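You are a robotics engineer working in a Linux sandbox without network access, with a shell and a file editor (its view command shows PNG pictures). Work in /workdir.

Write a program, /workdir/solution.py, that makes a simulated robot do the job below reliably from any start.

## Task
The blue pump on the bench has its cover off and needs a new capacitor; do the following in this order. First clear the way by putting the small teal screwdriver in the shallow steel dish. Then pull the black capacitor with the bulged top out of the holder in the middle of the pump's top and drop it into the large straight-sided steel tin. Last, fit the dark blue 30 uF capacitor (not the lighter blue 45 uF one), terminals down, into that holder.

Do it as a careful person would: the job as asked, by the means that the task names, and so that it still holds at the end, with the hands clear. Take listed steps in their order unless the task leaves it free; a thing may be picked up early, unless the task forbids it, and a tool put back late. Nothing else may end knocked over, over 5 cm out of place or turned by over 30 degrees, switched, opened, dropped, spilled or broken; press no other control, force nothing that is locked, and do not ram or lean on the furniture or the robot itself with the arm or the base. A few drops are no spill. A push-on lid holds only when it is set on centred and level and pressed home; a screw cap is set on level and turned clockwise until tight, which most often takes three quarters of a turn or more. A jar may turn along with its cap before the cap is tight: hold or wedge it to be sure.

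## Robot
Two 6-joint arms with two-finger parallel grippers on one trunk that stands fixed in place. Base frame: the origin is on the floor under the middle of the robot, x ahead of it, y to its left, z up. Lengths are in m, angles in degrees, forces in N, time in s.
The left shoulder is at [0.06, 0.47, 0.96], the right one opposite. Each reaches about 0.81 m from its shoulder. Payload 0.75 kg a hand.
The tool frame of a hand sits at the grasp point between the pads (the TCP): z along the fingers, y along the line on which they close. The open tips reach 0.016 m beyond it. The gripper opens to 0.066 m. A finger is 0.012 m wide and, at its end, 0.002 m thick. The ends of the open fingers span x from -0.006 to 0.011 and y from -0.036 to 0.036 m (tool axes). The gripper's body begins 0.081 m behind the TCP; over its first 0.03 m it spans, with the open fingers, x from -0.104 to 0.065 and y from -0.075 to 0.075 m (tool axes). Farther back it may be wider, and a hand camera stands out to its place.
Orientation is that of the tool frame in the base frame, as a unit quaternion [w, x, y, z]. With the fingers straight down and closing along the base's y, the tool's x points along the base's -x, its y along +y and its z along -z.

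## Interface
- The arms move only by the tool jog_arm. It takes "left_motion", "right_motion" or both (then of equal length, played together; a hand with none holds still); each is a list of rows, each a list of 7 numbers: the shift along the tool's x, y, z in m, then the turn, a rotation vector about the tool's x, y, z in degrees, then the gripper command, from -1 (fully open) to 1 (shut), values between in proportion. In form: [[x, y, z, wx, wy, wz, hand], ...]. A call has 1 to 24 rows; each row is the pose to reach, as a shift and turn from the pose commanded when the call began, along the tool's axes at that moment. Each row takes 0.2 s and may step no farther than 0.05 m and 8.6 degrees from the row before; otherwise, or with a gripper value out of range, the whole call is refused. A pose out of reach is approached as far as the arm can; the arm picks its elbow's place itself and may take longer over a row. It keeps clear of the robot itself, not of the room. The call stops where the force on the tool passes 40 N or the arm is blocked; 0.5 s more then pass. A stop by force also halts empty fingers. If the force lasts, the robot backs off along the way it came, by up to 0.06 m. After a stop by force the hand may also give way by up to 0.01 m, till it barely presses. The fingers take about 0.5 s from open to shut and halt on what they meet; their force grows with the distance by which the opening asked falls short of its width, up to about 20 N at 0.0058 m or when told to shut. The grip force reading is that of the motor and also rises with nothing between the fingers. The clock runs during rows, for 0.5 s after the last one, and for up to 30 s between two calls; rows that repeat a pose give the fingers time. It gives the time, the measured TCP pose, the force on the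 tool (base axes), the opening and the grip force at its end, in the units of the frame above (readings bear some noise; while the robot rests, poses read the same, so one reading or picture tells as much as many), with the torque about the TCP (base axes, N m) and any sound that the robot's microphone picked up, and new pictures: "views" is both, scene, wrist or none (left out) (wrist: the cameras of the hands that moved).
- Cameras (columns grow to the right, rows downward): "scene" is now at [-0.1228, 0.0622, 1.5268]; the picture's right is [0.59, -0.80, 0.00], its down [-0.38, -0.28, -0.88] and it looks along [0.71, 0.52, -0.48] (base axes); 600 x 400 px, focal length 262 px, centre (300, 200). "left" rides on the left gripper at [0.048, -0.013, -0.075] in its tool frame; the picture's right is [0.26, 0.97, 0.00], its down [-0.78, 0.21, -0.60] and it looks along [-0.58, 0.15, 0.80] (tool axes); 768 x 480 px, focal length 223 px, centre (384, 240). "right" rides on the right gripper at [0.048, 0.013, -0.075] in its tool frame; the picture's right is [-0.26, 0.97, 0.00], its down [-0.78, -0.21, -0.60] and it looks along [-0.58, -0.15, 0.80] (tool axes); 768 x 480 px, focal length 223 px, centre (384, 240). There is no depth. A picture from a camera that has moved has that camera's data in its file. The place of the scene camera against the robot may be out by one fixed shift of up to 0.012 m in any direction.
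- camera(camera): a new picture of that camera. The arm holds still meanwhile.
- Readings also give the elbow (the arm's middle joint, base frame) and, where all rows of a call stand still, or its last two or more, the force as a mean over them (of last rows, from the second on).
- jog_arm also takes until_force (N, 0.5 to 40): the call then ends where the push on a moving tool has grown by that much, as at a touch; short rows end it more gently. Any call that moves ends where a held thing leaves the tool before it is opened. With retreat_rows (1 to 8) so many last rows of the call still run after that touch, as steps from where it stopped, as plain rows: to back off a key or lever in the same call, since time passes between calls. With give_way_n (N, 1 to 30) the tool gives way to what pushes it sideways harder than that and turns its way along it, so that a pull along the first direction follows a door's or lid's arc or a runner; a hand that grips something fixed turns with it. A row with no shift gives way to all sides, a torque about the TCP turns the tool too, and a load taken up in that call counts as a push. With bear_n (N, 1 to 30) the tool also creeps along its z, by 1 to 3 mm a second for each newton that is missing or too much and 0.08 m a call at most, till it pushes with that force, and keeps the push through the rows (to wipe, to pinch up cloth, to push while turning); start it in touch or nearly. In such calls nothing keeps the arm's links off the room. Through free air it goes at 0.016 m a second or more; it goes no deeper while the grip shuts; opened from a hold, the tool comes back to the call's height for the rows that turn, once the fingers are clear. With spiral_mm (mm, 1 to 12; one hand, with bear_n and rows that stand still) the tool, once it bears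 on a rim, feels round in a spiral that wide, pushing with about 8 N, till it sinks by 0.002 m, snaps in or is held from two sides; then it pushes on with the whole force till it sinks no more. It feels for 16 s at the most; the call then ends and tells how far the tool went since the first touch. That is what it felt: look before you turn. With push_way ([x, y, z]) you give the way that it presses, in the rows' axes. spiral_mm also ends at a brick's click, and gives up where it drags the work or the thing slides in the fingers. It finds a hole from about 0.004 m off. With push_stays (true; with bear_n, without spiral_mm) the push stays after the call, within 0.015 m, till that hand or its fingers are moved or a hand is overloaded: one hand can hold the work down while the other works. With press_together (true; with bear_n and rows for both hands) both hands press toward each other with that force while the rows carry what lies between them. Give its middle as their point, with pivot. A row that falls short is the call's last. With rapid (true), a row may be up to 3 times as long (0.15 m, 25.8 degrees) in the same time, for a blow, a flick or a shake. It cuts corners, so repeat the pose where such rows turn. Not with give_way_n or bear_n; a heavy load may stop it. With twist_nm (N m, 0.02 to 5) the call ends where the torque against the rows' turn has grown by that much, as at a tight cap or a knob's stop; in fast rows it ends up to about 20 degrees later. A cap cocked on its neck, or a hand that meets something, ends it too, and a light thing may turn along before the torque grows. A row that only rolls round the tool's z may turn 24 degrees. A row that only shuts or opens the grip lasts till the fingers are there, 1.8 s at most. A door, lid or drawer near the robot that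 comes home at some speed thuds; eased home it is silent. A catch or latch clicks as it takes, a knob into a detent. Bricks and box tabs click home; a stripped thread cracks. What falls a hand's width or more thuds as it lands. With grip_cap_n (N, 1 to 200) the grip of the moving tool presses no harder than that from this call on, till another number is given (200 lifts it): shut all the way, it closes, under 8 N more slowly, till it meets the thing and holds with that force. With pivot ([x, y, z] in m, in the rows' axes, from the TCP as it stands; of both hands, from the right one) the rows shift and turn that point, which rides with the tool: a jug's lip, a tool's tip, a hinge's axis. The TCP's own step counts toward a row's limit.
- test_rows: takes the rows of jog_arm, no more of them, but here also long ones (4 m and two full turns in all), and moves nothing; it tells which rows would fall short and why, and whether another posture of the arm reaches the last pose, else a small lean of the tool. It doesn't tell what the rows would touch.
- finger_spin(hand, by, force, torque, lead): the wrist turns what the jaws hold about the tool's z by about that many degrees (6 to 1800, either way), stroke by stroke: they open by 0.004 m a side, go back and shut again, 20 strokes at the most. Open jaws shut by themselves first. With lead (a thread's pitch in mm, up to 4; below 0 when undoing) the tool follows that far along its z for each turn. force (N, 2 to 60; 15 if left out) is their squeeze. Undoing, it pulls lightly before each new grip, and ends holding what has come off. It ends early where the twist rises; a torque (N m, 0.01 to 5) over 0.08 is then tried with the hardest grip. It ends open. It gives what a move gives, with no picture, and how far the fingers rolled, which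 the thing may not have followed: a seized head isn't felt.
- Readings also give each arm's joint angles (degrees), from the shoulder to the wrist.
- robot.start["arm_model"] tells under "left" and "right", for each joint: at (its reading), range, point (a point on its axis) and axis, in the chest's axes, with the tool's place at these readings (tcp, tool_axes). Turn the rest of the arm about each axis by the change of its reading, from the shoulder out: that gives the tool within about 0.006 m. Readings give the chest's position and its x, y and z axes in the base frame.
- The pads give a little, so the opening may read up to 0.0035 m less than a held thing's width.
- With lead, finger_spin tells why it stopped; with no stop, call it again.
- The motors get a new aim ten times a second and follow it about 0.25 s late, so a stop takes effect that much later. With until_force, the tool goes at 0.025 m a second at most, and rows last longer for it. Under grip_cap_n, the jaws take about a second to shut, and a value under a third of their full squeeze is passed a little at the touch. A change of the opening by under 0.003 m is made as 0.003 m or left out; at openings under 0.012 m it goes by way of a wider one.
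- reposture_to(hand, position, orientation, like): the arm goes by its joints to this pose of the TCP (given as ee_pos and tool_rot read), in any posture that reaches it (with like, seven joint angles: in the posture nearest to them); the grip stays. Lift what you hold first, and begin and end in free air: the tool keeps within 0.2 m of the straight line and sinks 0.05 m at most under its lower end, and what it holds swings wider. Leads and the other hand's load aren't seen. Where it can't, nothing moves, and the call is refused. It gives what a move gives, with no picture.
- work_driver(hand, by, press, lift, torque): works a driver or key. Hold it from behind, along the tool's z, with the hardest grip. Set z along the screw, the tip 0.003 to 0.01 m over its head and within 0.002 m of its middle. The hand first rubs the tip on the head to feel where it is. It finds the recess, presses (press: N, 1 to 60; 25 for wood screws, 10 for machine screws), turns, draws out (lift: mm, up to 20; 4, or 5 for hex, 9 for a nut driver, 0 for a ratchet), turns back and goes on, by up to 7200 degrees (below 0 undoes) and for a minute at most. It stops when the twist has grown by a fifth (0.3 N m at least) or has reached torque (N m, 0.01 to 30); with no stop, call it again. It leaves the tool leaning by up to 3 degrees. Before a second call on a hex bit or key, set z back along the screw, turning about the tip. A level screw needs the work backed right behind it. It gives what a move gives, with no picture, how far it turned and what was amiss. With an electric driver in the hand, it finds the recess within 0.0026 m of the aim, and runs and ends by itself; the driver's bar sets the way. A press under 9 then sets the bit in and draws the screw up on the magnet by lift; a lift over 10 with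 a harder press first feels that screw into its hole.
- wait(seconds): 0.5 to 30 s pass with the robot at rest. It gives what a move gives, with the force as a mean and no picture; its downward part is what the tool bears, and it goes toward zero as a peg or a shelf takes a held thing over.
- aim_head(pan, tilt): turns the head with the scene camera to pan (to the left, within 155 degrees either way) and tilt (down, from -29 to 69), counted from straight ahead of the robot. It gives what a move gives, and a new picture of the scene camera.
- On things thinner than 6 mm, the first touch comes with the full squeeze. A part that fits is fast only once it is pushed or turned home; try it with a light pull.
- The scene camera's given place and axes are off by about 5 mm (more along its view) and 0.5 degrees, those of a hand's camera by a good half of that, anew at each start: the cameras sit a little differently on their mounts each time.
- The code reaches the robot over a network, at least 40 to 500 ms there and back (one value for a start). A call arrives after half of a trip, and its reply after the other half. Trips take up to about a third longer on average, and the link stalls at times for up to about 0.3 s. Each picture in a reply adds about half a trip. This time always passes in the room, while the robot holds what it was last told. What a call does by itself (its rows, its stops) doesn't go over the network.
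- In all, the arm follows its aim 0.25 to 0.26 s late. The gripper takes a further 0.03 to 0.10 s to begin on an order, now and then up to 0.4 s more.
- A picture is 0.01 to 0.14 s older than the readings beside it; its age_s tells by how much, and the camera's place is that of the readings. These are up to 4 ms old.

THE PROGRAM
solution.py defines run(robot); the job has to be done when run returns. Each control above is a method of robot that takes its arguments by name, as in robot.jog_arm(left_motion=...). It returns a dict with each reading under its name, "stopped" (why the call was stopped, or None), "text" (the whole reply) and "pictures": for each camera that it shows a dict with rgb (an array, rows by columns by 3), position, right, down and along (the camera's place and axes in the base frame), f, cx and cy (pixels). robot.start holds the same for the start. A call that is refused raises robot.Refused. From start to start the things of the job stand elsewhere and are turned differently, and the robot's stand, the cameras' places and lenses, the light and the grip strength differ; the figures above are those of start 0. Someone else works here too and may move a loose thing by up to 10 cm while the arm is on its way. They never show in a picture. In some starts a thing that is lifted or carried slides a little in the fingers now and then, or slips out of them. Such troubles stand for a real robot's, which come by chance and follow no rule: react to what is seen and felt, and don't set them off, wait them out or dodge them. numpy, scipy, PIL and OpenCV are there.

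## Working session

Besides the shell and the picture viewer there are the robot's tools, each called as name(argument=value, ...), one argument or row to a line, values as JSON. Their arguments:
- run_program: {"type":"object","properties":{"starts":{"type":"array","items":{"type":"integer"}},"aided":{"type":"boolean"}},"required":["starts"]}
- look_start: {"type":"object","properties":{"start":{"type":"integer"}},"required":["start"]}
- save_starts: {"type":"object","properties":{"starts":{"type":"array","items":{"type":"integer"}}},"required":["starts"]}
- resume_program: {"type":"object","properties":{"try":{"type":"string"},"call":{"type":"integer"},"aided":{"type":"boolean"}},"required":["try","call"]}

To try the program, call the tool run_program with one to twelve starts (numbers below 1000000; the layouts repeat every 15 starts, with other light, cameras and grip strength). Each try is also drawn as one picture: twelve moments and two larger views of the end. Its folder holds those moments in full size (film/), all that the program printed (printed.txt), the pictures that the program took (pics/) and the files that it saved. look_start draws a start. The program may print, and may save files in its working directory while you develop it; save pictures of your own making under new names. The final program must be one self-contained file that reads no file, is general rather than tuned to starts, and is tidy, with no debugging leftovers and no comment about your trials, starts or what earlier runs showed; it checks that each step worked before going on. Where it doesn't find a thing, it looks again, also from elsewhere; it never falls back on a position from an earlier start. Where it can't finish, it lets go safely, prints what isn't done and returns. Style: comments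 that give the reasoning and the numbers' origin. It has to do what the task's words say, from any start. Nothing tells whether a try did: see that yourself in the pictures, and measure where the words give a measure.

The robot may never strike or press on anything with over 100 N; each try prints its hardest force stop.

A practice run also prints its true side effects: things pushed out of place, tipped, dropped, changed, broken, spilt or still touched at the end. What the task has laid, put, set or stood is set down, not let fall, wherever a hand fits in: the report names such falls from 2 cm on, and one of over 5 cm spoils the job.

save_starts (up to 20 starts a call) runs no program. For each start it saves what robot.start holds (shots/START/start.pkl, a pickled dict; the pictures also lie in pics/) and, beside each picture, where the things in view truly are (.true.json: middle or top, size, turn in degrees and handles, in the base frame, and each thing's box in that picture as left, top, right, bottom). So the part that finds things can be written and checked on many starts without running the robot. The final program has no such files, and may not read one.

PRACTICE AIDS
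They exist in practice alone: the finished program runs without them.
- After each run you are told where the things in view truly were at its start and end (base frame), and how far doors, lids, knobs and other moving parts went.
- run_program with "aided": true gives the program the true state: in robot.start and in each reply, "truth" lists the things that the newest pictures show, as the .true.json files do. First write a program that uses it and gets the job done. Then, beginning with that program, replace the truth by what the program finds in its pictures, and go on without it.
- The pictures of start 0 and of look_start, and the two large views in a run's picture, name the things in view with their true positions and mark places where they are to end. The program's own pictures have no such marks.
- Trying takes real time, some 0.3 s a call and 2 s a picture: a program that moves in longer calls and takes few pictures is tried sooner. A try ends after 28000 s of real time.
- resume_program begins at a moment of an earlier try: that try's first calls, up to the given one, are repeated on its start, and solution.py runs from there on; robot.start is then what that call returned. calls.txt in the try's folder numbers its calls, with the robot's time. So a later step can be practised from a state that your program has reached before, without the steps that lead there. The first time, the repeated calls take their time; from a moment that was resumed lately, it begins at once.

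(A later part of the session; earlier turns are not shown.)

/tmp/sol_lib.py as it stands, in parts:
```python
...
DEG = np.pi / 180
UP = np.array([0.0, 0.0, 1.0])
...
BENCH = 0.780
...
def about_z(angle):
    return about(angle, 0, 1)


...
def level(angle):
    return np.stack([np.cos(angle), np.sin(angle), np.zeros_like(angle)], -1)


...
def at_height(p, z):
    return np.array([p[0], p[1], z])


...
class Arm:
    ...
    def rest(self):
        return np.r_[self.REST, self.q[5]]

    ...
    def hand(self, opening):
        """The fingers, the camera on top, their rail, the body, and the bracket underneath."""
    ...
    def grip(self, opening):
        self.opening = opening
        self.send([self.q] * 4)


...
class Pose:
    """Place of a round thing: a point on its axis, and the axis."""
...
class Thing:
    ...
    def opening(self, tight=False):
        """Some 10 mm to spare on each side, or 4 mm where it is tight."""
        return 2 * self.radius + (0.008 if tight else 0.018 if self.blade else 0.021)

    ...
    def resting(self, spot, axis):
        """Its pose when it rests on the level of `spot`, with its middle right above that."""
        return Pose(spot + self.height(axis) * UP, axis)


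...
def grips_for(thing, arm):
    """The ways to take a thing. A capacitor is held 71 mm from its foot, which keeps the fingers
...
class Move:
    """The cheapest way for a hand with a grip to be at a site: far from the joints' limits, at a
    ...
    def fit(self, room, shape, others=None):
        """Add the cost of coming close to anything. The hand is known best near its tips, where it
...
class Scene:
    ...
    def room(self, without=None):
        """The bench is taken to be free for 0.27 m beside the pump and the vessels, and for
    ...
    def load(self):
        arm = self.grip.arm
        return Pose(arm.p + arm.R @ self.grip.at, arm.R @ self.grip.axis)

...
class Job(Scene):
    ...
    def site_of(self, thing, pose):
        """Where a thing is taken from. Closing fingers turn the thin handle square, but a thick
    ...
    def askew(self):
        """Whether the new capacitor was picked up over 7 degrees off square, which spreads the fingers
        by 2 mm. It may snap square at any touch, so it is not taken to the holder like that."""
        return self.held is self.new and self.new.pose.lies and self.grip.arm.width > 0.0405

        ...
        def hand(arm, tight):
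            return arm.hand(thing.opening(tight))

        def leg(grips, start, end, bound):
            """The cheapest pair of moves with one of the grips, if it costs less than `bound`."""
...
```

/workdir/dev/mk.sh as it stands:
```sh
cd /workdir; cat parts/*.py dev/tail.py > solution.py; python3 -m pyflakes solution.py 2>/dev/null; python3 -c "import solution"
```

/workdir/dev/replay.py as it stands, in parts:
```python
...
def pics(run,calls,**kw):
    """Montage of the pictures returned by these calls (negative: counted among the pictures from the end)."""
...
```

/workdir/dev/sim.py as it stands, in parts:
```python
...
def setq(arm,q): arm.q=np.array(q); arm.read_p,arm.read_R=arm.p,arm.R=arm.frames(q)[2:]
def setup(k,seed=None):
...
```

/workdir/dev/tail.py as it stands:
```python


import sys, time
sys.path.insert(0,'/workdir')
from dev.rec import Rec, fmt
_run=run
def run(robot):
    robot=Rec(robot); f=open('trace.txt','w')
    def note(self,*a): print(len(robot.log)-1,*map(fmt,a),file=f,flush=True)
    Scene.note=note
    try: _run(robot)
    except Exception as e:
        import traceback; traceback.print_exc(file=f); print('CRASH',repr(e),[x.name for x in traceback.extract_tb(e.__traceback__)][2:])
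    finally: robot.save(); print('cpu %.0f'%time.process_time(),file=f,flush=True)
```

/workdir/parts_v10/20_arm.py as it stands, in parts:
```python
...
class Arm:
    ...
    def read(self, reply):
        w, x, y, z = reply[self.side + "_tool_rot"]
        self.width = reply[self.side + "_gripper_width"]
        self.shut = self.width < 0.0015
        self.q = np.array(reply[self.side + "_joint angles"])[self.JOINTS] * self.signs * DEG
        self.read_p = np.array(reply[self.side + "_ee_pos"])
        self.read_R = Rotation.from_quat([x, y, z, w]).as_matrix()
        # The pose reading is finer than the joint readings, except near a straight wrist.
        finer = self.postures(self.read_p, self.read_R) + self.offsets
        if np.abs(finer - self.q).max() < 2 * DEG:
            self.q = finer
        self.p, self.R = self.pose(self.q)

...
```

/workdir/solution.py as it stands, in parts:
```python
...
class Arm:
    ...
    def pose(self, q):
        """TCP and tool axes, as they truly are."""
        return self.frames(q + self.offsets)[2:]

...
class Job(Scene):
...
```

```bash
kill -- -$(cat /tmp/bash_jobs.1000/daebe31f300f/pid); cd /workdir && python3 - <<'E'
from dev.replay import *
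pics('runs/037_start259',[7,10],crop=(234,100,534,330),scale=2) if 0 else None
log=pickle.load(open('runs/037_start259/r_log.pkl','rb'))
ims=[]
for c in (7,10):
    a=np.array(list(log[c][2]['pictures'].values())[0]['rgb'])
    ims.append(cv2.resize(a[60:330,200:560],None,fx=2,fy=2,interpolation=cv2.INTER_CUBIC))
cv2.imwrite('pics/m.png',np.hstack(ims)[...,::-1])
E
```

```text
(no output)
```

View /workdir/pics/m.png

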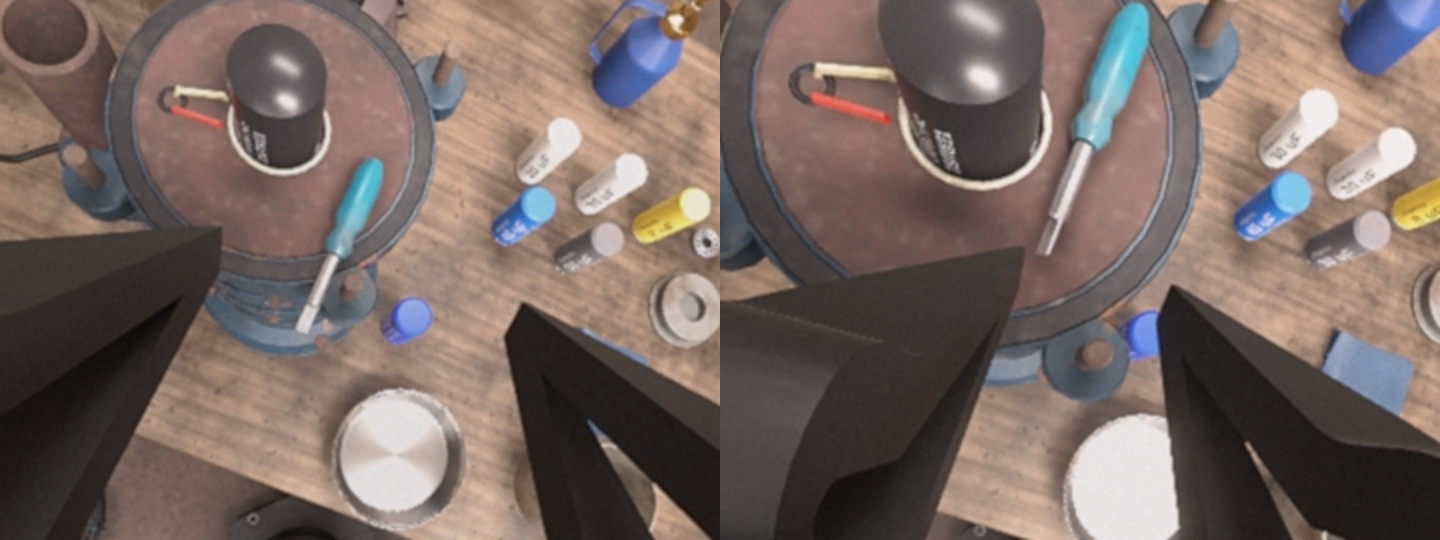

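```bash
cd /workdir && cp -r parts parts_v11 && cat > dev/moved.py <<'E'
"""The screwdriver shifted on the deck, heading kept: is there a grasp?  moved.py layouts..."""
from dev.sim import *
def best_take(job,th):
    free,full=job.room(without=th),job.room(); src=job.site_of(th,th.pose); best=None
    ms=[Move(th,g,src,a.q) for a in job.arms for g in sol_lib.grips_for(th,a)]
    for m in sorted(ms,key=lambda m:m.cost):
        if not np.isfinite(m.cost) or best and m.cost>best.cost: break
        m.fit(full,m.grip.arm.hand(th.opening(m.grip.tight)),free)
        if np.isfinite(m.cost) and (best is None or m.cost<best.cost): best=m
    return best
def hold(g): return -(g.at-[.003,0,.0115])@g.axis
if __name__=='__main__':
  for k in map(int,sys.argv[1:]):
    print('layout',k); job,r=setup(k); th=job.driver
    for a in job.arms: setq(a,a.rest())
    for v in (-.049,-.042,-.036,-.030):
        row=[]
        for u in (-.0235,.005,.015,.03,.04,.05):
            th.pose=Pose(job.deck+about_z(job.yaw)@[u,v,.0068],-level(job.yaw))
            m=best_take(job,th)
            row.append('%s%s%3d%4.1f|'%(m.grip.arm.side[0],'t' if m.grip.tight else ' ',hold(m.grip)*1e3,m.cost) if m else '  NONE   |')
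        print('%.3f'%v,*row,flush=True)
E
python3 - <<'E'
from dev.ed import sub
sub('60','''            holds += [(0.034 + 0.018 * max(axis[2], 0), 2, 0.005)] * bool(tight and axis[2] < 0.7)
''','''            holds += [(0.034 + 0.018 * max(axis[2], 0), 2, 0.005), (0.053, 3, 0.005)] * bool(tight and axis[2] < 0.7)
''')
E
(timeout 500 python3 -m dev.moved 1 2 3 4 > /tmp/a.txt &  timeout 500 python3 -m dev.moved 6 9 12 14 > /tmp/b.txt; wait); paste /tmp/a.txt /tmp/b.txt | expand -t 76
```

```text
layout 1                                                                    layout 6
-0.049 lt 52 3.9| r  16 5.4| rt 33 6.1| rt 52 6.4| rt 52 7.3|   NONE   |    -0.049 l   0 2.0| l  17 2.3| l  17 2.8| lt 17 3.8| lt 34 3.8| lt 53 4.4|
-0.042 lt 53 3.9| r  16 5.9| rt 34 8.2| rt 52 6.9| rt 52 6.9|   NONE   |    -0.042 l   0 2.5| lt 17 3.5| lt 34 3.9| lt 52 4.9| lt 53 4.4| lt 53 5.4|
-0.036 lt 53 3.6| lt 34 5.1| lt 34 5.1| lt 53 5.4| rt 52 7.4|   NONE   |    -0.036 l   0 2.5| lt 34 4.0| lt 34 4.0| lt 53 4.3| lt 52 9.7|   NONE   |
-0.030 lt 53 3.6| lt 34 4.2| lt 53 4.8| lt 53 5.0|   NONE   |   NONE   |    -0.030 lt 53 2.8| lt 34 3.5| lt 52 3.8| lt 52 4.7|   NONE   |   NONE   |
layout 2                                                                    layout 9
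-0.049 l   0 2.3| l  17 2.4| l  17 2.9| lt 17 3.8| lt 34 3.8| lt 34 4.5|    -0.049 l   0 1.3| l  17 1.7| l  17 2.6| lt 34 2.8| lt 53 3.3| lt 53 3.3|
-0.042 l   0 2.5| lt 17 3.5| lt 34 3.8| lt 52 4.6| lt 53 4.4| lt 53 5.8|    -0.042 l   0 1.8| lt 17 3.2| lt 34 3.1| lt 53 3.6| lt 53 3.9| lt 33 4.6|
-0.036 l   0 2.5| lt 34 3.9| lt 34 4.0| lt 52 4.2| lt 52 6.3|   NONE   |    -0.036 l   0 2.1| lt 34 3.1| lt 34 3.9| lt 53 3.7| lt 53 6.1| l   0 9.2|
-0.030 lt 53 2.9| lt 34 3.3| lt 52 3.8| lt 52 4.7|   NONE   |   NONE   |    -0.030 l   0 2.5| lt 34 3.0| lt 52 3.5| lt 52 4.5| lt 53 9.6| l   0 8.6|
layout 3                                                                    layout 12
-0.049 lt 52 3.9| r  16 5.4| rt 33 6.1| rt 52 6.4| rt 52 7.3|   NONE   |    -0.049 l   0 2.3| l  17 2.4| l  17 2.9| lt 17 3.8| lt 34 3.9| lt 34 4.5|
-0.042 lt 53 3.9| r  16 5.9| rt 34 8.2| rt 52 6.9| rt 52 7.0|   NONE   |    -0.042 l   0 2.5| lt 17 3.5| lt 34 3.8| lt 52 4.6| lt 53 4.4| lt 53 5.9|
-0.036 lt 53 3.6| lt 34 5.1| lt 34 5.0| lt 53 5.4| rt 52 7.4|   NONE   |    -0.036 l   0 2.5| lt 34 3.9| lt 34 4.0| lt 52 4.2| lt 52 6.3|   NONE   |
-0.030 lt 53 3.6| lt 34 4.2| lt 53 4.8| lt 53 5.0|   NONE   |   NONE   |    -0.030 lt 53 2.9| lt 34 3.3| lt 52 3.8| lt 52 4.7|   NONE   |   NONE   |
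layout 4                                                                    layout 14
-0.049 l   0 1.4| l  17 1.8| l  17 2.7| lt 33 3.1| lt 34 3.3| lt 52 3.5|    -0.049 r   0 4.0| r  16 4.8| r  16 5.4| rt 52 6.0| rt 52 6.3| rt 52 7.7|
-0.042 l   0 2.1| lt 17 3.4| lt 34 3.4| lt 33 4.2| lt 53 4.2| lt 53 4.8|    -0.042 rt 52 4.5| r  16 5.1| rt 34 6.7| rt 52 6.8| rt 52 6.5|   NONE   |
-0.036 l   0 2.2| lt 34 3.8| lt 34 3.9| lt 52 3.9| lt 52 6.4|   NONE   |    -0.036 rt 53 4.4|   NONE   |   NONE   | lt 52 8.5| rt 52 7.3|   NONE   |
-0.030 l   0 2.7| lt 34 3.2| lt 53 3.7| lt 53 4.6|   NONE   |   NONE   |    -0.030 rt 53 4.5| lt 52 6.6| lt 52 7.0| lt 52 7.9|   NONE   |   NONE   |
```

```bash
cd /workdir && python3 - <<'E'
from dev.ed import sub
sub('60','''            # Wide fingers could take in a stud along with the shaft. Those that lean over the
            # handle have to take the shaft farther out.
            holds += [(0.034 + 0.018 * max(axis[2], 0), 2, 0.005), (0.053, 3, 0.005)] * bool(tight and axis[2] < 0.7)
''','''            # Wide fingers could take in a stud along with the shaft. Those that lean over the
            # handle have to take the shaft farther out; it is round up to 55 mm from the handle's middle.
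            holds += [(0.034 + 0.018 * max(axis[2], 0), 2, 0.005), (0.053, 3.5, 0.005)] * bool(tight and axis[2] < 0.7)
''')
sub('70','''            cost, chosen = leg(first * (not self.askew()), source, goal, np.inf)
''','''            cost, chosen = leg(first * (not self.askew()), source, goal, np.inf)
''')
E
sh dev/mk.sh; cat > dev/mc2.py <<'E'
"""Screwdriver rolled against the pump's foot or a vessel's outside: is there a grasp?"""
from dev.moved import *
rng=np.random.default_rng(2); orig=sol_lib.grips_for
for k in map(int,sys.argv[1:]):
    job,r=setup(k); th=job.driver
    for a in job.arms: setq(a,a.rest())
    row=[]
    for ang in (120,150,180,210,240,270,300):
        for way in (1,-1):
            out=level(job.yaw+ang*DEG); ax=way*np.cross(UP,out)
            th.pose=th.resting(at_height(job.deck+0.101*out,BENCH),ax)
            m=best_take(job,th)
            row.append('%d%s %s'%(ang,'+-'[way<0],'%s%d/%.0f'%(m.grip.arm.side[0],hold(m.grip)*1e3,m.cost) if m else 'NONE'))
    print(k,' | '.join(row),flush=True)
E
(timeout 500 python3 -m dev.mc2 0 1 2 > /tmp/a.txt &  timeout 500 python3 -m dev.mc2 4 7 14 > /tmp/b.txt; wait); cat /tmp/a.txt /tmp/b.txt
```

```text
0 120+ l53/6 | 120- NONE | 150+ l53/5 | 150- NONE | 180+ l53/5 | 180- l53/5 | 210+ l53/5 | 210- l53/5 | 240+ l53/7 | 240- l52/5 | 270+ l53/8 | 270- l53/5 | 300+ NONE | 300- l52/5
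1 120+ l53/5 | 120- NONE | 150+ r52/5 | 150- NONE | 180+ r53/5 | 180- l52/6 | 210+ r53/6 | 210- l52/5 | 240+ r53/7 | 240- l52/5 | 270+ NONE | 270- r53/5 | 300+ NONE | 300- r52/5
2 120+ l53/5 | 120- NONE | 150+ l52/5 | 150- NONE | 180+ r52/5 | 180- l52/6 | 210+ NONE | 210- l52/5 | 240+ NONE | 240- l53/5 | 270+ NONE | 270- r53/9 | 300+ NONE | 300- r53/5
4 120+ l53/5 | 120- NONE | 150+ l53/5 | 150- NONE | 180+ l53/6 | 180- l52/5 | 210+ NONE | 210- l52/5 | 240+ NONE | 240- l52/5 | 270+ NONE | 270- l53/11 | 300+ NONE | 300- NONE
7 120+ l53/6 | 120- NONE | 150+ l52/5 | 150- NONE | 180+ l52/5 | 180- l52/5 | 210+ l52/8 | 210- l53/5 | 240+ l53/7 | 240- l53/6 | 270+ NONE | 270- l53/7 | 300+ NONE | 300- l53/5
14 120+ l53/5 | 120- NONE | 150+ r52/5 | 150- NONE | 180+ r52/5 | 180- l53/5 | 210+ NONE | 210- l52/5 | 240+ r52/7 | 240- l53/5 | 270+ NONE | 270- NONE | 300+ NONE | 300- r52/5
```

run_program(
  starts=[259,243],
  aided=true,
)

```text
start 259: the program ran to its end; ended at 156 s after 112 calls; force stops 0; side effects: none; picture: runs/038_start259/film.png
truly, at the start (base frame, m): small screwdriver middle [0.525, 0.221, 1.1], turned 180.0 degrees; nut dish middle [0.435, 0.08, 0.801], turned 90.0 degrees; bulged capacitor middle [0.57, 0.27, 1.094], turned 130.0 degrees; scrap tin middle [0.476, -0.132, 0.825], turned -96.0 degrees; new dark blue thirty microfarad capacitor middle [0.575, 0.133, 0.822], turned 116.0 degrees; vice jaw middle [0.47, -0.505, 0.85], slid to 0.0 (shut 0.0, open 0.08); vice screw bar middle [0.47, -0.58, 0.826], turned to -0.0 degrees (shut 0.0, open 200.0); blue submersible pump middle [0.572, 0.309, 0.947], turned 90.0 degrees; blue pump cord middle [0.619, 0.45, 0.897]
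truly, at the end (base frame, m): small screwdriver middle [0.434, 0.078, 0.801], turned 165.0 degrees; nut dish middle [0.435, 0.08, 0.801], turned 90.0 degrees; bulged capacitor middle [0.474, -0.131, 0.829], turned 62.0 degrees; scrap tin middle [0.476, -0.132, 0.825], turned -96.0 degrees; new dark blue thirty microfarad capacitor middle [0.57, 0.271, 1.091], turned 45.0 degrees; vice jaw middle [0.47, -0.505, 0.85], slid to 0.0 (shut 0.0, open 0.08); blue pump cord middle [0.619, 0.45, 0.897]; blue submersible pump middle [0.572, 0.309, 0.947], turned 90.0 degrees; vice screw bar middle [0.47, -0.58, 0.826], turned to -0.0 degrees (shut 0.0, open 200.0)
truly, parts that move: vice jaw slides from 0 (shut) to 80 (open) mm: 0 at the start, 0 to 0 on the way, 0 at the end; vice screw bar turns from 0 (shut) to 200 (open) degrees: -0 at the start, -0 to -0 on the way, -0 at the end; blue pump impeller turns from 0 (shut) to 360 (open) degrees: 0 at the start, 0 to 0 on the way, -0 at the end; inner race of the new bearing turns from 0 (shut) to 360 (open) degrees: -0 at the start, -0 to -0 on the way, -0 at the end
Trying again, as the left arm was stopped in row 3 (left hand): the held thing left the tool; the commanded pose is now the measured one.
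All three steps are done.

start 243: the program ran to its end; ended at 439 s after 220 calls; force stops 0; side effects: none; picture: runs/038_start243/film.png
truly, at the start (base frame, m): small screwdriver middle [0.475, 0.021, 1.1], turned 180.0 degrees; nut dish middle [0.365, -0.116, 0.801], turned -84.0 degrees; bulged capacitor middle [0.52, 0.07, 1.094], turned 130.0 degrees; scrap tin middle [0.403, -0.315, 0.825], turned 131.0 degrees; new dark blue thirty microfarad capacitor middle [0.567, -0.152, 0.822], turned 26.0 degrees; vice jaw middle [0.42, -0.705, 0.85], slid to 0.0 (shut 0.0, open 0.08); blue pump cord middle [0.569, 0.25, 0.897]
truly, at the end (base frame, m): small screwdriver middle [0.366, -0.118, 0.801], turned 144.0 degrees; nut dish middle [0.365, -0.116, 0.801], turned -84.0 degrees; bulged capacitor middle [0.403, -0.32, 0.829], turned 111.0 degrees; scrap tin middle [0.403, -0.315, 0.825], turned 131.0 degrees; new dark blue thirty microfarad capacitor middle [0.522, 0.07, 1.091], turned -105.0 degrees; blue pump plug middle [0.456, 0.45, 0.95], turned 90.0 degrees; oil jug middle [0.502, 0.55, 0.838], turned 90.0 degrees; blue pump cord middle [0.569, 0.25, 0.897]; vice jaw middle [0.42, -0.705, 0.85], slid to 0.0 (shut 0.0, open 0.08)
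truly, parts that move: vice jaw slides from 0 (shut) to 80 (open) mm: 0 at the start, 0 to 0 on the way, 0 at the end; blue pump impeller turns from 0 (shut) to 360 (open) degrees: 0 at the start, 0 to 0 on the way, -0 at the end; orange breaker lever turns from -32 (shut) to 32 (open) degrees: -32 at the start, -32 to -32 on the way, -32 at the end; inner race of the new bearing turns from 0 (shut) to 360 (open) degrees: -0 at the start, -0 to -0 on the way, -0 at the end
Trying again, as the right arm was stopped in row 3 (right hand): the held thing left the tool; the commanded pose is now the measured one.
Trying again, as the right arm was stopped in row 3 (right hand): the held thing left the tool; the commanded pose is now the measured one.
All three steps are done.
```

```bash
cd /workdir && grep -h "plan\|trouble\|slid" runs/038_start259/trace.txt | cut -c1-150 | head -12; echo; grep -h "plan\|trouble\|slid" runs/038_start243/trace.txt | cut -c1-150 | head -16; python3 -m dev.slips 03 | cut -c1-190
```

```text
5 plan 1.70 1.32 0.38 left 136.00 0.00  True [0.4417 0.0721 0.7920] 0.00 30.00
7 plan 1.34 1.02 0.32 left 140.00 0.00  True [0.4417 0.0721 0.7920] 0.00 30.00
17 slid 0.00
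17 plan 0.44 None 0.44 left 140.00 0.00  True [0.4417 0.0721 0.7920] 0.00 -12.00
20 plan 0.37 None 0.37 left 140.00 0.00  True [0.4424 0.0911 0.7920] 0.00 -12.00
28 plan 2.57 0.78 1.80 left 28.00 0.00  True [0.4735 -0.1441 0.7850] 0.05 -66.00
31 plan 2.54 0.73 1.81 left 28.00 0.00  True [0.4735 -0.1441 0.7850] 0.05 -66.00
40 trouble the left arm was stopped in row 3 (left hand): the held thing left the tool; the commanded pose is now the measured one
42 plan 2.66 0.78 1.88 left 28.00 0.00  True [0.4735 -0.1441 0.7850] 0.05 -66.00
44 plan 2.70 0.79 1.91 left 28.00 0.00  True [0.4735 -0.1441 0.7850] 0.05 -48.00
53 slid 0.29
54 plan 2.02 None 2.02 left 27.10 0.00  True [0.4735 -0.1441 0.7850] 0.05 -42.85

5 plan 5.73 4.48 1.25 right 120.00 0.00  True [0.3727 -0.1175 0.7920] 0.00 138.00
9 plan 5.45 4.21 1.25 right 120.00 0.00  True [0.3727 -0.1175 0.7920] 0.00 138.00
17 trouble the right arm was stopped in row 3 (right hand): the held thing left the tool; the commanded pose is now the measured one
19 plan 5.50 4.21 1.29 right 120.00 0.00  True [0.3727 -0.1175 0.7920] 0.00 -36.00
21 plan 4.37 3.23 1.14 right 124.00 0.00  True [0.3727 -0.1175 0.7920] 0.00 -42.00
35 slid 0.00
35 plan 1.08 None 1.08 right 124.00 0.00  True [0.3727 -0.1175 0.7920] 0.00 -36.00
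36 trouble the right arm was stopped in row 3 (right hand): the held thing left the tool; the commanded pose is now the measured one
47 plan 6.16 4.86 1.30 right 120.00 0.00  True [0.3586 -0.1169 0.7920] 0.00 -36.00
52 plan 6.49 5.13 1.36 right 120.00 0.00  True [0.3586 -0.1169 0.7920] 0.00 -30.00
62 slid 0.00
62 plan 1.45 None 1.45 right 120.00 0.00  True [0.3586 -0.1169 0.7920] 0.00 -36.00
66 plan 1.36 None 1.36 right 120.00 0.00  True [0.3629 -0.1180 0.7920] 0.00 -36.00
74 plan 5.80 0.82 0.23 left 32.00 0.00  False [0.3722 0.1273 0.7800] 0.00 36.00
79 plan 5.00 0.69 0.24 left 32.00 0.00  False [0.3665 0.1465 0.7800] 0.00 42.00
88 slid -1.01
030_start1 right at [ 0.55  -0.171  0.852] | 107 t6.0 dz60 dxy0 w38.8 f24 | 108 t7.4 dz95 dxy130 w38.8 f24 | 109 t11.5 dz66 dxy151 w38.8 f24 | 110 t15.1 dz66 dxy152 w0.0 f18
030_start10 left at [0.47  0.783 1.111] | 32 t29.7 dz132 dxy58 w10.9 f33 | 33 t34.4 dz137 dxy74 w10.9 f33 | 34 t35.6 dz136 dxy75 w10.9 f33 | 35 t37.3 dz138 dxy77 w0.0 f25
030_start11 left at [0.398 0.713 1.117] | 14 t0.0 dz0 dxy0 w12.5 f28 | 15 t2.1 dz31 dxy2 w0.0 f22
030_start11 left at [0.594 0.643 0.86 ] | 77 t0.0 dz0 dxy0 w39.0 f28 | 78 t1.4 dz21 dxy1 w39.0 f27 | 79 t2.4 dz30 dxy1 w39.0 f29 | 81 t8.0 dz358 dxy142 w0.0 f20
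030_start14 right at [ 0.533 -0.014  1.112] | 100 t241.9 dz166 dxy71 w12.4 f33 | 101 t246.4 dz112 dxy46 w12.4 f33 | 102 t250.8 dz83 dxy35 w12.4 f33 | 103 t252.8 dz76 dxy32 w0.0 f26
030_start6 left at [0.602 0.077 0.846] | 73 t2.5 dz32 dxy2 w38.6 f33 | 75 t5.7 dz107 dxy172 w38.6 f33 | 76 t10.2 dz175 dxy115 w46.6 f0 | 77 t11.6 dz203 dxy109 w0.0 f0
030_start6 right at [ 0.619 -0.097  0.811] | 113 t0.0 dz0 dxy0 w39.3 f33 | 114 t1.3 dz15 dxy3 w39.3 f33 | 115 t2.4 dz30 dxy1 w39.3 f33 | 117 t7.7 dz111 dxy37 w0.0 f23
030_start7 left at [0.564 0.683 0.841] | 70 t1.2 dz20 dxy2 w37.3 f28 | 71 t2.1 dz31 dxy1 w37.3 f28 | 73 t4.6 dz286 dxy49 w37.3 f28 | 74 t7.9 dz331 dxy52 w0.0 f22
031_start13 left at [0.645 0.701 0.859] | 62 t0.0 dz0 dxy0 w38.6 f33 | 63 t1.2 dz17 dxy2 w38.6 f33 | 64 t2.9 dz33 dxy1 w0.0 f24
031_start14 right at [ 0.591 -0.25   0.869] | 75 t0.0 dz0 dxy0 w38.6 f33 | 76 t1.4 dz23 dxy3 w38.6 f33 | 77 t2.5 dz30 dxy1 w38.6 f33 | 79 t8.4 dz188 dxy67 w0.0 f26
031_start14 left at [ 0.399 -0.     0.806] | 149 t0.0 dz0 dxy0 w39.4 f32 | 150 t1.4 dz20 dxy3 w39.4 f32 | 151 t2.4 dz31 dxy1 w40.8 f0 | 153 t5.4 dz39 dxy5 w0.0 f26
031_start14 left at [0.429 0.117 0.854] | 218 t0.0 dz0 dxy0 w38.6 f33 | 219 t1.5 dz25 dxy1 w28.9 f0 | 221 t4.6 dz30 dxy4 w0.0 f26
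031_start14 left at [0.43  0.117 0.854] | 265 t0.0 dz0 dxy0 w38.6 f33 | 266 t1.4 dz22 dxy3 w38.6 f33 | 267 t2.5 dz29 dxy1 w38.6 f33 | 269 t6.4 dz157 dxy13 w0.0 f26
032_start0 left at [0.325 0.788 1.112] | 19 t0.0 dz0 dxy0 w12.6 f20 | 20 t1.2 dz31 dxy2 w12.6 f20 | 22 t2.5 dz59 dxy5 w12.6 f21 | 23 t6.2 dz27 dxy80 w0.0 f16
032_start12 left at [0.488 0.126 1.108] | 19 t1.1 dz2 dxy1 w12.7 f33 | 20 t2.3 dz26 dxy2 w12.7 f33 | 22 t3.5 dz75 dxy35 w12.7 f33 | 23 t7.5 dz-49 dxy124 w0.0 f26
032_start12 right at [0.376 0.125 0.842] | 121 t0.0 dz0 dxy0 w39.7 f32 | 122 t1.2 dz16 dxy2 w39.7 f33 | 123 t3.0 dz40 dxy3 w0.0 f22
032_start4 left at [0.531 0.224 1.104] | 14 t0.0 dz0 dxy0 w12.6 f33 | 15 t1.1 dz29 dxy1 w12.6 f33 | 17 t2.4 dz72 dxy39 w12.6 f33 | 18 t7.2 dz-136 dxy162 w0.0 f26
032_start4 left at [0.568 0.141 0.839] | 57 t0.0 dz0 dxy0 w38.6 f34 | 58 t1.2 dz20 dxy1 w38.6 f33 | 59 t2.0 dz32 dxy1 w39.7 f0 | 61 t2.8 dz32 dxy1 w0.0 f24
032_start7 left at [0.399 0.72  1.107] | 15 t0.0 dz0 dxy0 w12.6 f28 | 16 t1.2 dz28 dxy2 w12.6 f28 | 18 t2.6 dz55 dxy61 w12.6 f28 | 19 t5.7 dz-5 dxy98 w0.0 f22
032_start8 left at [0.326 0.8   1.107] | 25 t1.5 dz14 dxy1 w11.5 f33 | 26 t2.9 dz32 dxy2 w11.5 f33 | 28 t5.0 dz32 dxy57 w11.5 f33 | 29 t8.4 dz-30 dxy100 w0.0 f23
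033_start213 left at [0.383 0.15  0.861] | 101 t0.0 dz0 dxy0 w38.5 f33 | 102 t1.3 dz25 dxy1 w39.8 f0 | 103 t2.3 dz29 dxy0 w0.0 f25
033_start216 left at [0.568 0.228 1.129] | 41 t0.0 dz0 dxy0 w39.1 f33 | 42 t1.2 dz28 dxy2 w39.1 f33 | 44 t3.5 dz58 dxy3 w0.0 f24
033_start3 right at [ 0.568 -0.156  0.851] | 74 t0.0 dz0 dxy0 w38.6 f33 | 75 t2.1 dz29 dxy1 w0.0 f26
034_start217 left at [0.388 0.77  1.112] | 38 t0.0 dz0 dxy0 w39.5 f32 | 39 t1.5 dz29 dxy1 w39.5 f33 | 41 t3.6 dz58 dxy2 w39.5 f33 | 42 t7.2 dz85 dxy13 w0.0 f26
034_start218 left at [0.317 0.839 1.119] | 37 t0.0 dz0 dxy0 w39.4 f33 | 38 t1.2 dz30 dxy2 w39.4 f33 | 40 t3.2 dz56 dxy2 w0.0 f23
034_start218 left at [0.317 0.838 1.12 ] | 51 t0.0 dz0 dxy0 w39.4 f32 | 52 t1.2 dz27 dxy1 w39.4 f33 | 54 t2.6 dz55 dxy0 w39.4 f34 | 55 t5.8 dz85 dxy14 w0.0 f26
034_start219 left at [0.517 0.266 1.124] | 40 t1.2 dz27 dxy1 w39.1 f32 | 42 t2.6 dz60 dxy3 w39.1 f32 | 43 t3.9 dz134 dxy45 w39.1 f32 | 44 t6.8 dz123 dxy39 w0.0 f22
034_start219 left at [0.483 0.245 1.172] | 57 t0.0 dz0 dxy0 w39.4 f33 | 58 t1.3 dz30 dxy1 w40.2 f0 | 60 t2.5 dz37 dxy3 w0.0 f24
034_start219 left at [0.523 0.267 1.12 ] | 76 t0.0 dz0 dxy0 w39.7 f33 | 77 t1.2 dz29 dxy2 w40.3 f0 | 79 t2.1 dz32 dxy2 w0.0 f25
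034_start219 left at [0.561 0.003 0.852] | 118 t0.0 dz0 dxy0 w38.6 f33 | 119 t1.2 dz18 dxy3 w38.6 f32 | 120 t2.2 dz30 dxy1 w38.6 f33 | 122 t4.9 dz171 dxy30 w0.0 f24
034_start219 left at [ 0.59  -0.012  0.802] | 136 t1.2 dz14 dxy5 w39.8 f33 | 137 t2.2 dz32 dxy1 w39.8 f33 | 139 t10.0 dz140 dxy40 w26.5 f0 | 140 t10.9 dz138 dxy43 w0.0 f17
034_start220 left at [0.459 0.835 1.123] | 40 t1.2 dz28 dxy1 w39.8 f32 | 42 t2.6 dz53 dxy1 w39.8 f32 | 43 t3.9 dz124 dxy41 w39.8 f32 | 44 t8.2 dz71 dxy78 w0.0 f24
034_start221 left at [0.389 0.766 1.125] | 40 t1.3 dz29 dxy0 w39.4 f33 | 42 t2.7 dz56 dxy3 w39.4 f34 | 43 t4.1 dz127 dxy42 w39.4 f33 | 44 t8.9 dz30 dxy130 w0.0 f26
034_start222 left at [0.518 0.172 1.116] | 53 t1.5 dz26 dxy1 w39.5 f33 | 55 t3.5 dz50 dxy1 w39.5 f33 | 56 t5.7 dz79 dxy2 w39.5 f32 | 57 t10.4 dz145 dxy244 w0.0 f26
034_start224 right at [0.554 0.038 1.106] | 46 t0.0 dz0 dxy0 w39.3 f32 | 47 t1.2 dz28 dxy1 w39.3 f32 | 49 t2.9 dz54 dxy6 w39.3 f31 | 50 t6.0 dz70 dxy24 w0.0 f22
035_start226 right at [ 0.549 -0.17   0.845] | 98 t0.0 dz0 dxy0 w38.5 f34 | 99 t1.2 dz20 dxy3 w38.5 f33 | 100 t2.6 dz35 dxy2 w0.0 f26
035_start227 right at [ 0.567 -0.117  0.853] | 86 t0.0 dz0 dxy0 w38.6 f33 | 87 t1.3 dz19 dxy3 w38.6 f33 | 88 t2.2 dz29 dxy1 w38.6 f33 | 90 t5.0 dz60 dxy54 w0.0 f26
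035_start231 left at [0.568 0.23  1.129] | 44 t0.0 dz0 dxy0 w39.3 f32 | 45 t1.3 dz26 dxy3 w39.9 f1 | 47 t2.8 dz29 dxy2 w0.0 f23
036_start231 left at [0.568 0.232 1.126] | 48 t0.0 dz0 dxy0 w39.6 f32 | 49 t1.4 dz26 dxy1 w39.6 f32 | 51 t3.3 dz59 dxy2 w39.6 f32 | 52 t5.7 dz122 dxy64 w0.0 f22
036_start243 right at [0.479 0.024 1.106] | 16 t0.0 dz0 dxy0 w12.9 f32 | 17 t1.2 dz28 dxy1 w12.5 f33 | 19 t2.9 dz45 dxy56 w0.0 f0
037_start256 right at [0.483 0.027 1.107] | 20 t0.0 dz0 dxy0 w12.8 f33 | 21 t1.3 dz26 dxy2 w12.6 f33 | 23 t3.6 dz87 dxy51 w0.0 f26
037_start263 left at [0.374 0.852 1.112] | 22 t0.0 dz0 dxy0 w13.8 f31 | 23 t1.2 dz29 dxy0 w12.6 f31 | 25 t3.9 dz-33 dxy164 w0.0 f24
037_start264 left at [0.566 0.006 0.851] | 79 t0.0 dz0 dxy0 w38.6 f33 | 80 t1.6 dz17 dxy3 w38.6 f33 | 81 t3.7 dz37 dxy2 w0.0 f25
038_start243 right at [0.478 0.024 1.104] | 16 t0.0 dz0 dxy0 w12.9 f32 | 17 t2.0 dz30 dxy1 w0.0 f26
038_start243 right at [0.478 0.027 1.112] | 32 t0.0 dz0 dxy0 w13.3 f34 | 33 t1.2 dz24 dxy3 w12.5 f34 | 34 t2.0 dz30 dxy2 w12.5 f33 | 36 t4.5 dz89 dxy64 w0.0 f26
038_start259 left at [0.565 0.279 1.105] | 39 t0.0 dz0 dxy0 w39.4 f33 | 40 t1.8 dz32 dxy2 w0.0 f24
```

```bash
cd /workdir && python3 - <<'E'
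from dev.replay import *
import glob,os
ims=[];rows=[]
for run in sorted(glob.glob('runs/03[3-8]*')):
    if not os.path.exists(run+'/r_log.pkl'): continue
    log=pickle.load(open(run+'/r_log.pkl','rb'))
    for i,(n,kw,o) in enumerate(log[:70]):
        if n=='camera' and kw['camera']!='scene':
            s=kw['camera']; prev=log[i-1][2]
            w=prev.get(s+'_gripper_width',1)
            if .003<w<.016 and prev[s+'_ee_pos'][2]>1.11 and not any(r[0]==run and i-r[1]<8 for r in rows):
                lost=False
                for n2,k2,o2 in log[i+1:]:
                    if s+'_motion' in k2:
                        if k2[s+'_motion'][-1][-1]<.99: break
                        if o2[s+'_gripper_width']<.002: lost=True;break
                rows.append((run,i,s,lost,w))
                if s=='right' or lost:
                    a=np.array(o['pictures'][s]['rgb'])[150:330,284:484].copy(); a=cv2.resize(a,None,fx=1.4,fy=1.4,interpolation=cv2.INTER_CUBIC)
                    cv2.putText(a,'%s %s'%(run[6:8]+run[14:],'LOST' if lost else ''),(3,16),0,.6,(0,255,0),2); ims.append(a)
for s in ('left','right'): print(s,sum(r[2]==s for r in rows),sum(r[2]==s and r[3] for r in rows))
while len(ims)%5: ims.append(0*ims[0])
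cv2.imwrite('pics/m.png',np.vstack([np.hstack(ims[k:k+5]) for k in range(0,len(ims),5)])[...,::-1])
E
```

```text
left 34 1
right 14 3
```

View /workdir/pics/m.png

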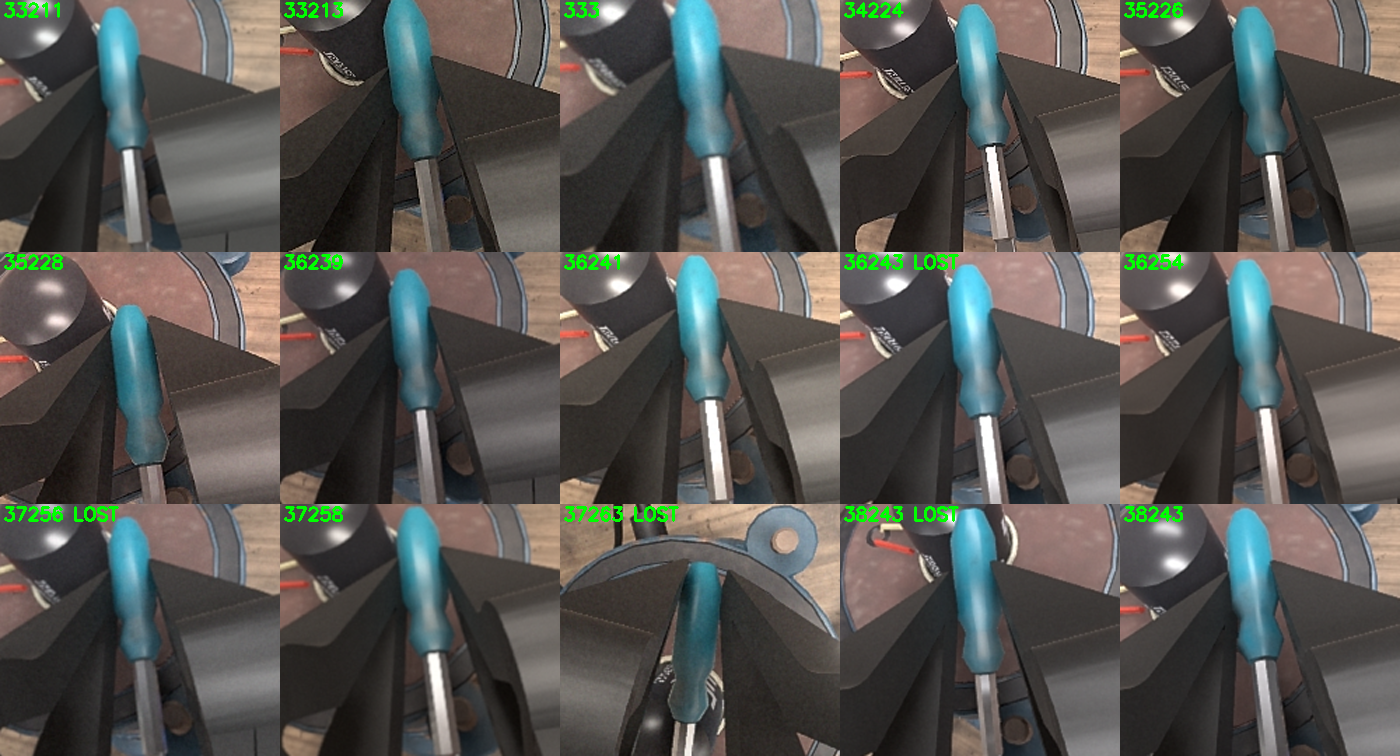

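```bash
cd /workdir && sh dev/mk.sh && cat >> solution.py <<'E'

_gf=grips_for
def grips_for(thing,arm):
    g=_gf(thing,arm)
    return [x for x in g if x.cost>4.5] if thing.blade and thing.pose.at[2]>1 else g
_dl=Job.deliver
Job.deliver=lambda self,thing: thing is self.driver and _dl(self,thing)
E
```

```text
(no output)
```

run_program(
  starts=[256,259,255,257,254,262],
  aided=true,
)

```text
start 256: the program ran to its end; ended at 85 s after 58 calls; force stops 0; side effects: none; picture: runs/039_start256/film.png
truly, at the start (base frame, m): small screwdriver middle [0.475, 0.021, 1.1], turned 180.0 degrees; nut dish middle [0.379, -0.133, 0.801], turned 3.0 degrees; bulged capacitor middle [0.52, 0.07, 1.094], turned 130.0 degrees; scrap tin middle [0.406, -0.333, 0.825], turned -50.0 degrees; new dark blue thirty microfarad capacitor middle [0.556, -0.172, 0.822], turned 130.0 degrees; vice jaw middle [0.42, -0.705, 0.85], slid to 0.0 (shut 0.0, open 0.08); blue pump cord middle [0.569, 0.25, 0.897]
truly, at the end (base frame, m): small screwdriver middle [0.377, -0.134, 0.801], turned 133.0 degrees; nut dish middle [0.379, -0.133, 0.801], turned 3.0 degrees; bulged capacitor middle [0.52, 0.07, 1.094], turned 130.0 degrees; scrap tin middle [0.406, -0.333, 0.825], turned -50.0 degrees; new dark blue thirty microfarad capacitor middle [0.556, -0.172, 0.822], turned 130.0 degrees; vice jaw middle [0.42, -0.705, 0.85], slid to 0.0 (shut 0.0, open 0.08); blue pump cord middle [0.569, 0.25, 0.897]
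truly, parts that move: vice jaw slides from 0 (shut) to 80 (open) mm: 0 at the start, 0 to 0 on the way, 0 at the end; blue pump impeller turns from 0 (shut) to 360 (open) degrees: 0 at the start, 0 to 0 on the way, 0 at the end
Trying again, as the left arm was stopped in row 3 (left hand): the held thing left the tool; the commanded pose is now the measured one.
Not done: drop the bulged capacitor into the tin; fit the 30 uF capacitor.

start 259: the program ran to its end; ended at 336 s after 149 calls; force stops 1, the hardest at 40 N; side effects: none; picture: runs/039_start259/film.png
truly, at the start (base frame, m): small screwdriver middle [0.525, 0.221, 1.1], turned 180.0 degrees; nut dish middle [0.435, 0.08, 0.801], turned 90.0 degrees; bulged capacitor middle [0.57, 0.27, 1.094], turned 130.0 degrees; scrap tin middle [0.476, -0.132, 0.825], turned -96.0 degrees; new dark blue thirty microfarad capacitor middle [0.575, 0.133, 0.822], turned 116.0 degrees; vice jaw middle [0.47, -0.505, 0.85], slid to 0.0 (shut 0.0, open 0.08); vice screw bar middle [0.47, -0.58, 0.826], turned to -0.0 degrees (shut 0.0, open 200.0); blue submersible pump middle [0.572, 0.309, 0.947], turned 90.0 degrees; blue pump cord middle [0.619, 0.45, 0.897]
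truly, at the end (base frame, m): small screwdriver middle [0.556, 0.22, 1.1], turned 180.0 degrees; nut dish middle [0.435, 0.08, 0.801], turned 90.0 degrees; bulged capacitor middle [0.57, 0.27, 1.094], turned 130.0 degrees; scrap tin middle [0.476, -0.132, 0.825], turned -96.0 degrees; new dark blue thirty microfarad capacitor middle [0.575, 0.133, 0.822], turned 116.0 degrees; blue pump plug middle [0.506, 0.65, 0.95], turned 90.0 degrees; vice jaw middle [0.47, -0.505, 0.85], slid to 0.0 (shut 0.0, open 0.08); blue pump cord middle [0.619, 0.45, 0.897]; blue submersible pump middle [0.572, 0.309, 0.947], turned 90.0 degrees; vice screw bar middle [0.47, -0.58, 0.826], turned to -0.0 degrees (shut 0.0, open 200.0)
truly, parts that move: vice jaw slides from 0 (shut) to 80 (open) mm: 0 at the start, 0 to 0 on the way, 0 at the end; vice screw bar turns from 0 (shut) to 200 (open) degrees: -0 at the start, -0 to -0 on the way, -0 at the end; blue pump impeller turns from 0 (shut) to 360 (open) degrees: 0 at the start, 0 to 0 on the way, 0 at the end
Trying again, as the left arm was stopped in row 1 (left hand): the force on the tool passed its limit at 40 N (the readings are from after the stop); the commanded pose is now the measured one.
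Trying again, as no way is found to move the screwdriver.
Trying again, as the screwdriver is not where it was.
Trying again, as the search did not find the screwdriver.
Trying again, as the screwdriver is not where it was.
Trying again, as the screwdriver is not where it was.
Trying again, as the search did not find the screwdriver.
Not done: put the screwdriver in the dish; drop the bulged capacitor into the tin; fit the 30 uF capacitor.

start 255: the program ran to its end; ended at 124 s after 62 calls; force stops 0; side effects: none; picture: runs/039_start255/film.png
truly, at the start (base frame, m): small screwdriver middle [0.321, 0.775, 1.1], turned -135.0 degrees; nut dish middle [0.375, 0.585, 0.801], turned -53.0 degrees; bulged capacitor middle [0.318, 0.841, 1.094], turned 175.0 degrees; scrap tin middle [0.53, 0.479, 0.825], turned -46.0 degrees; new dark blue thirty microfarad capacitor middle [0.532, 0.788, 0.822], turned -93.0 degrees; blue submersible pump middle [0.292, 0.87, 0.947], turned 135.0 degrees; blue pump cord middle [0.226, 1.003, 0.897]; blue pump plug middle [0.005, 1.065, 0.95], turned 135.0 degrees
truly, at the end (base frame, m): small screwdriver middle [0.367, 0.583, 0.801], turned -88.0 degrees; nut dish middle [0.375, 0.585, 0.801], turned -53.0 degrees; scrap tin middle [0.53, 0.479, 0.825], turned -46.0 degrees; new dark blue thirty microfarad capacitor middle [0.532, 0.788, 0.822], turned -93.0 degrees
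Trying again, as the left arm was stopped in row 2 (left hand): the held thing left the tool; the commanded pose is now the measured one.
Not done: drop the bulged capacitor into the tin; fit the 30 uF capacitor.

start 257: the program ran to its end; ended at 54 s after 32 calls; force stops 0; side effects: none; picture: runs/039_start257/film.png
truly, at the start (base frame, m): small screwdriver middle [0.475, 0.121, 1.1], turned 180.0 degrees; nut dish middle [0.385, -0.02, 0.801], turned 90.0 degrees; bulged capacitor middle [0.52, 0.17, 1.094], turned 130.0 degrees; scrap tin middle [0.388, -0.198, 0.825], turned 20.0 degrees; new dark blue thirty microfarad capacitor middle [0.566, -0.114, 0.822], turned 161.0 degrees; vice jaw middle [0.42, -0.605, 0.85], slid to 0.0 (shut 0.0, open 0.08); blue pump cord middle [0.569, 0.35, 0.897]; vice screw bar middle [0.42, -0.68, 0.826], turned to -0.0 degrees (shut 0.0, open 200.0); blue submersible pump middle [0.522, 0.209, 0.947], turned 90.0 degrees
truly, at the end (base frame, m): small screwdriver middle [0.385, -0.022, 0.801], turned 151.0 degrees; nut dish middle [0.385, -0.02, 0.801], turned 90.0 degrees; bulged capacitor middle [0.52, 0.17, 1.094], turned 130.0 degrees; scrap tin middle [0.388, -0.198, 0.825], turned 20.0 degrees; new dark blue thirty microfarad capacitor middle [0.566, -0.114, 0.822], turned 161.0 degrees; vice jaw middle [0.42, -0.605, 0.85], slid to 0.0 (shut 0.0, open 0.08); blue pump cord middle [0.569, 0.35, 0.897]; vice screw bar middle [0.42, -0.68, 0.826], turned to -0.0 degrees (shut 0.0, open 200.0); blue submersible pump middle [0.522, 0.209, 0.947], turned 90.0 degrees
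truly, parts that move: vice jaw slides from 0 (shut) to 80 (open) mm: 0 at the start, 0 to 0 on the way, 0 at the end; vice screw bar turns from 0 (shut) to 200 (open) degrees: -0 at the start, -0 to -0 on the way, -0 at the end; blue pump impeller turns from 0 (shut) to 360 (open) degrees: 0 at the start, 0 to 0 on the way, 0 at the end
Not done: drop the bulged capacitor into the tin; fit the 30 uF capacitor.

start 254: the program ran to its end; ended at 85 s after 45 calls; force stops 0; side effects: none; picture: runs/039_start254/film.png
truly, at the start (base frame, m): small screwdriver middle [0.525, -0.029, 1.1], turned 180.0 degrees; nut dish middle [0.444, -0.159, 0.801], turned 179.0 degrees; bulged capacitor middle [0.57, 0.02, 1.094], turned 130.0 degrees; scrap tin middle [0.458, -0.349, 0.825], turned 105.0 degrees; new dark blue thirty microfarad capacitor middle [0.586, -0.268, 0.822], turned -76.0 degrees
truly, at the end (base frame, m): small screwdriver middle [0.445, -0.16, 0.801], turned 148.0 degrees; nut dish middle [0.444, -0.159, 0.801], turned 179.0 degrees; bulged capacitor middle [0.571, 0.019, 1.094], turned 130.0 degrees; scrap tin middle [0.458, -0.349, 0.825], turned 105.0 degrees; new dark blue thirty microfarad capacitor middle [0.586, -0.268, 0.822], turned -76.0 degrees; oil jug middle [0.552, 0.5, 0.838], turned 90.0 degrees
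truly, parts that move: blue pump impeller turns from 0 (shut) to 360 (open) degrees: 0 at the start, 0 to 0 on the way, -0 at the end; orange breaker lever turns from -32 (shut) to 32 (open) degrees: -32 at the start, -32 to -32 on the way, -32 at the end
Trying again, as the screwdriver has moved.
Trying again, as no way is found to move the screwdriver.
Not done: drop the bulged capacitor into the tin; fit the 30 uF capacitor.

start 262: the program ran to its end; ended at 75 s after 48 calls; force stops 0; side effects: none; picture: runs/039_start262/film.png
truly, at the start (base frame, m): small screwdriver middle [0.392, 0.705, 1.1], turned -135.0 degrees; nut dish middle [0.428, 0.541, 0.801], turned 135.0 degrees; bulged capacitor middle [0.389, 0.771, 1.094], turned 175.0 degrees; scrap tin middle [0.604, 0.417, 0.825], turned -47.0 degrees; new dark blue thirty microfarad capacitor middle [0.576, 0.675, 0.822], turned -158.0 degrees; blue submersible pump middle [0.363, 0.8, 0.947], turned 135.0 degrees
truly, at the end (base frame, m): small screwdriver middle [0.434, 0.538, 0.801], turned -114.0 degrees; nut dish middle [0.428, 0.541, 0.801], turned 135.0 degrees; bulged capacitor middle [0.389, 0.771, 1.094], turned 175.0 degrees; scrap tin middle [0.604, 0.417, 0.825], turned -47.0 degrees; new dark blue thirty microfarad capacitor middle [0.576, 0.675, 0.822], turned -158.0 degrees; blue submersible pump middle [0.363, 0.8, 0.947], turned 135.0 degrees
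truly, parts that move: blue pump impeller turns from 0 (shut) to 360 (open) degrees: 0 at the start, 0 to 0 on the way, 0 at the end
Trying again, as the left arm was stopped in row 3 (left hand): the held thing left the tool; the commanded pose is now the measured one.
Not done: drop the bulged capacitor into the tin; fit the 30 uF capacitor.
```

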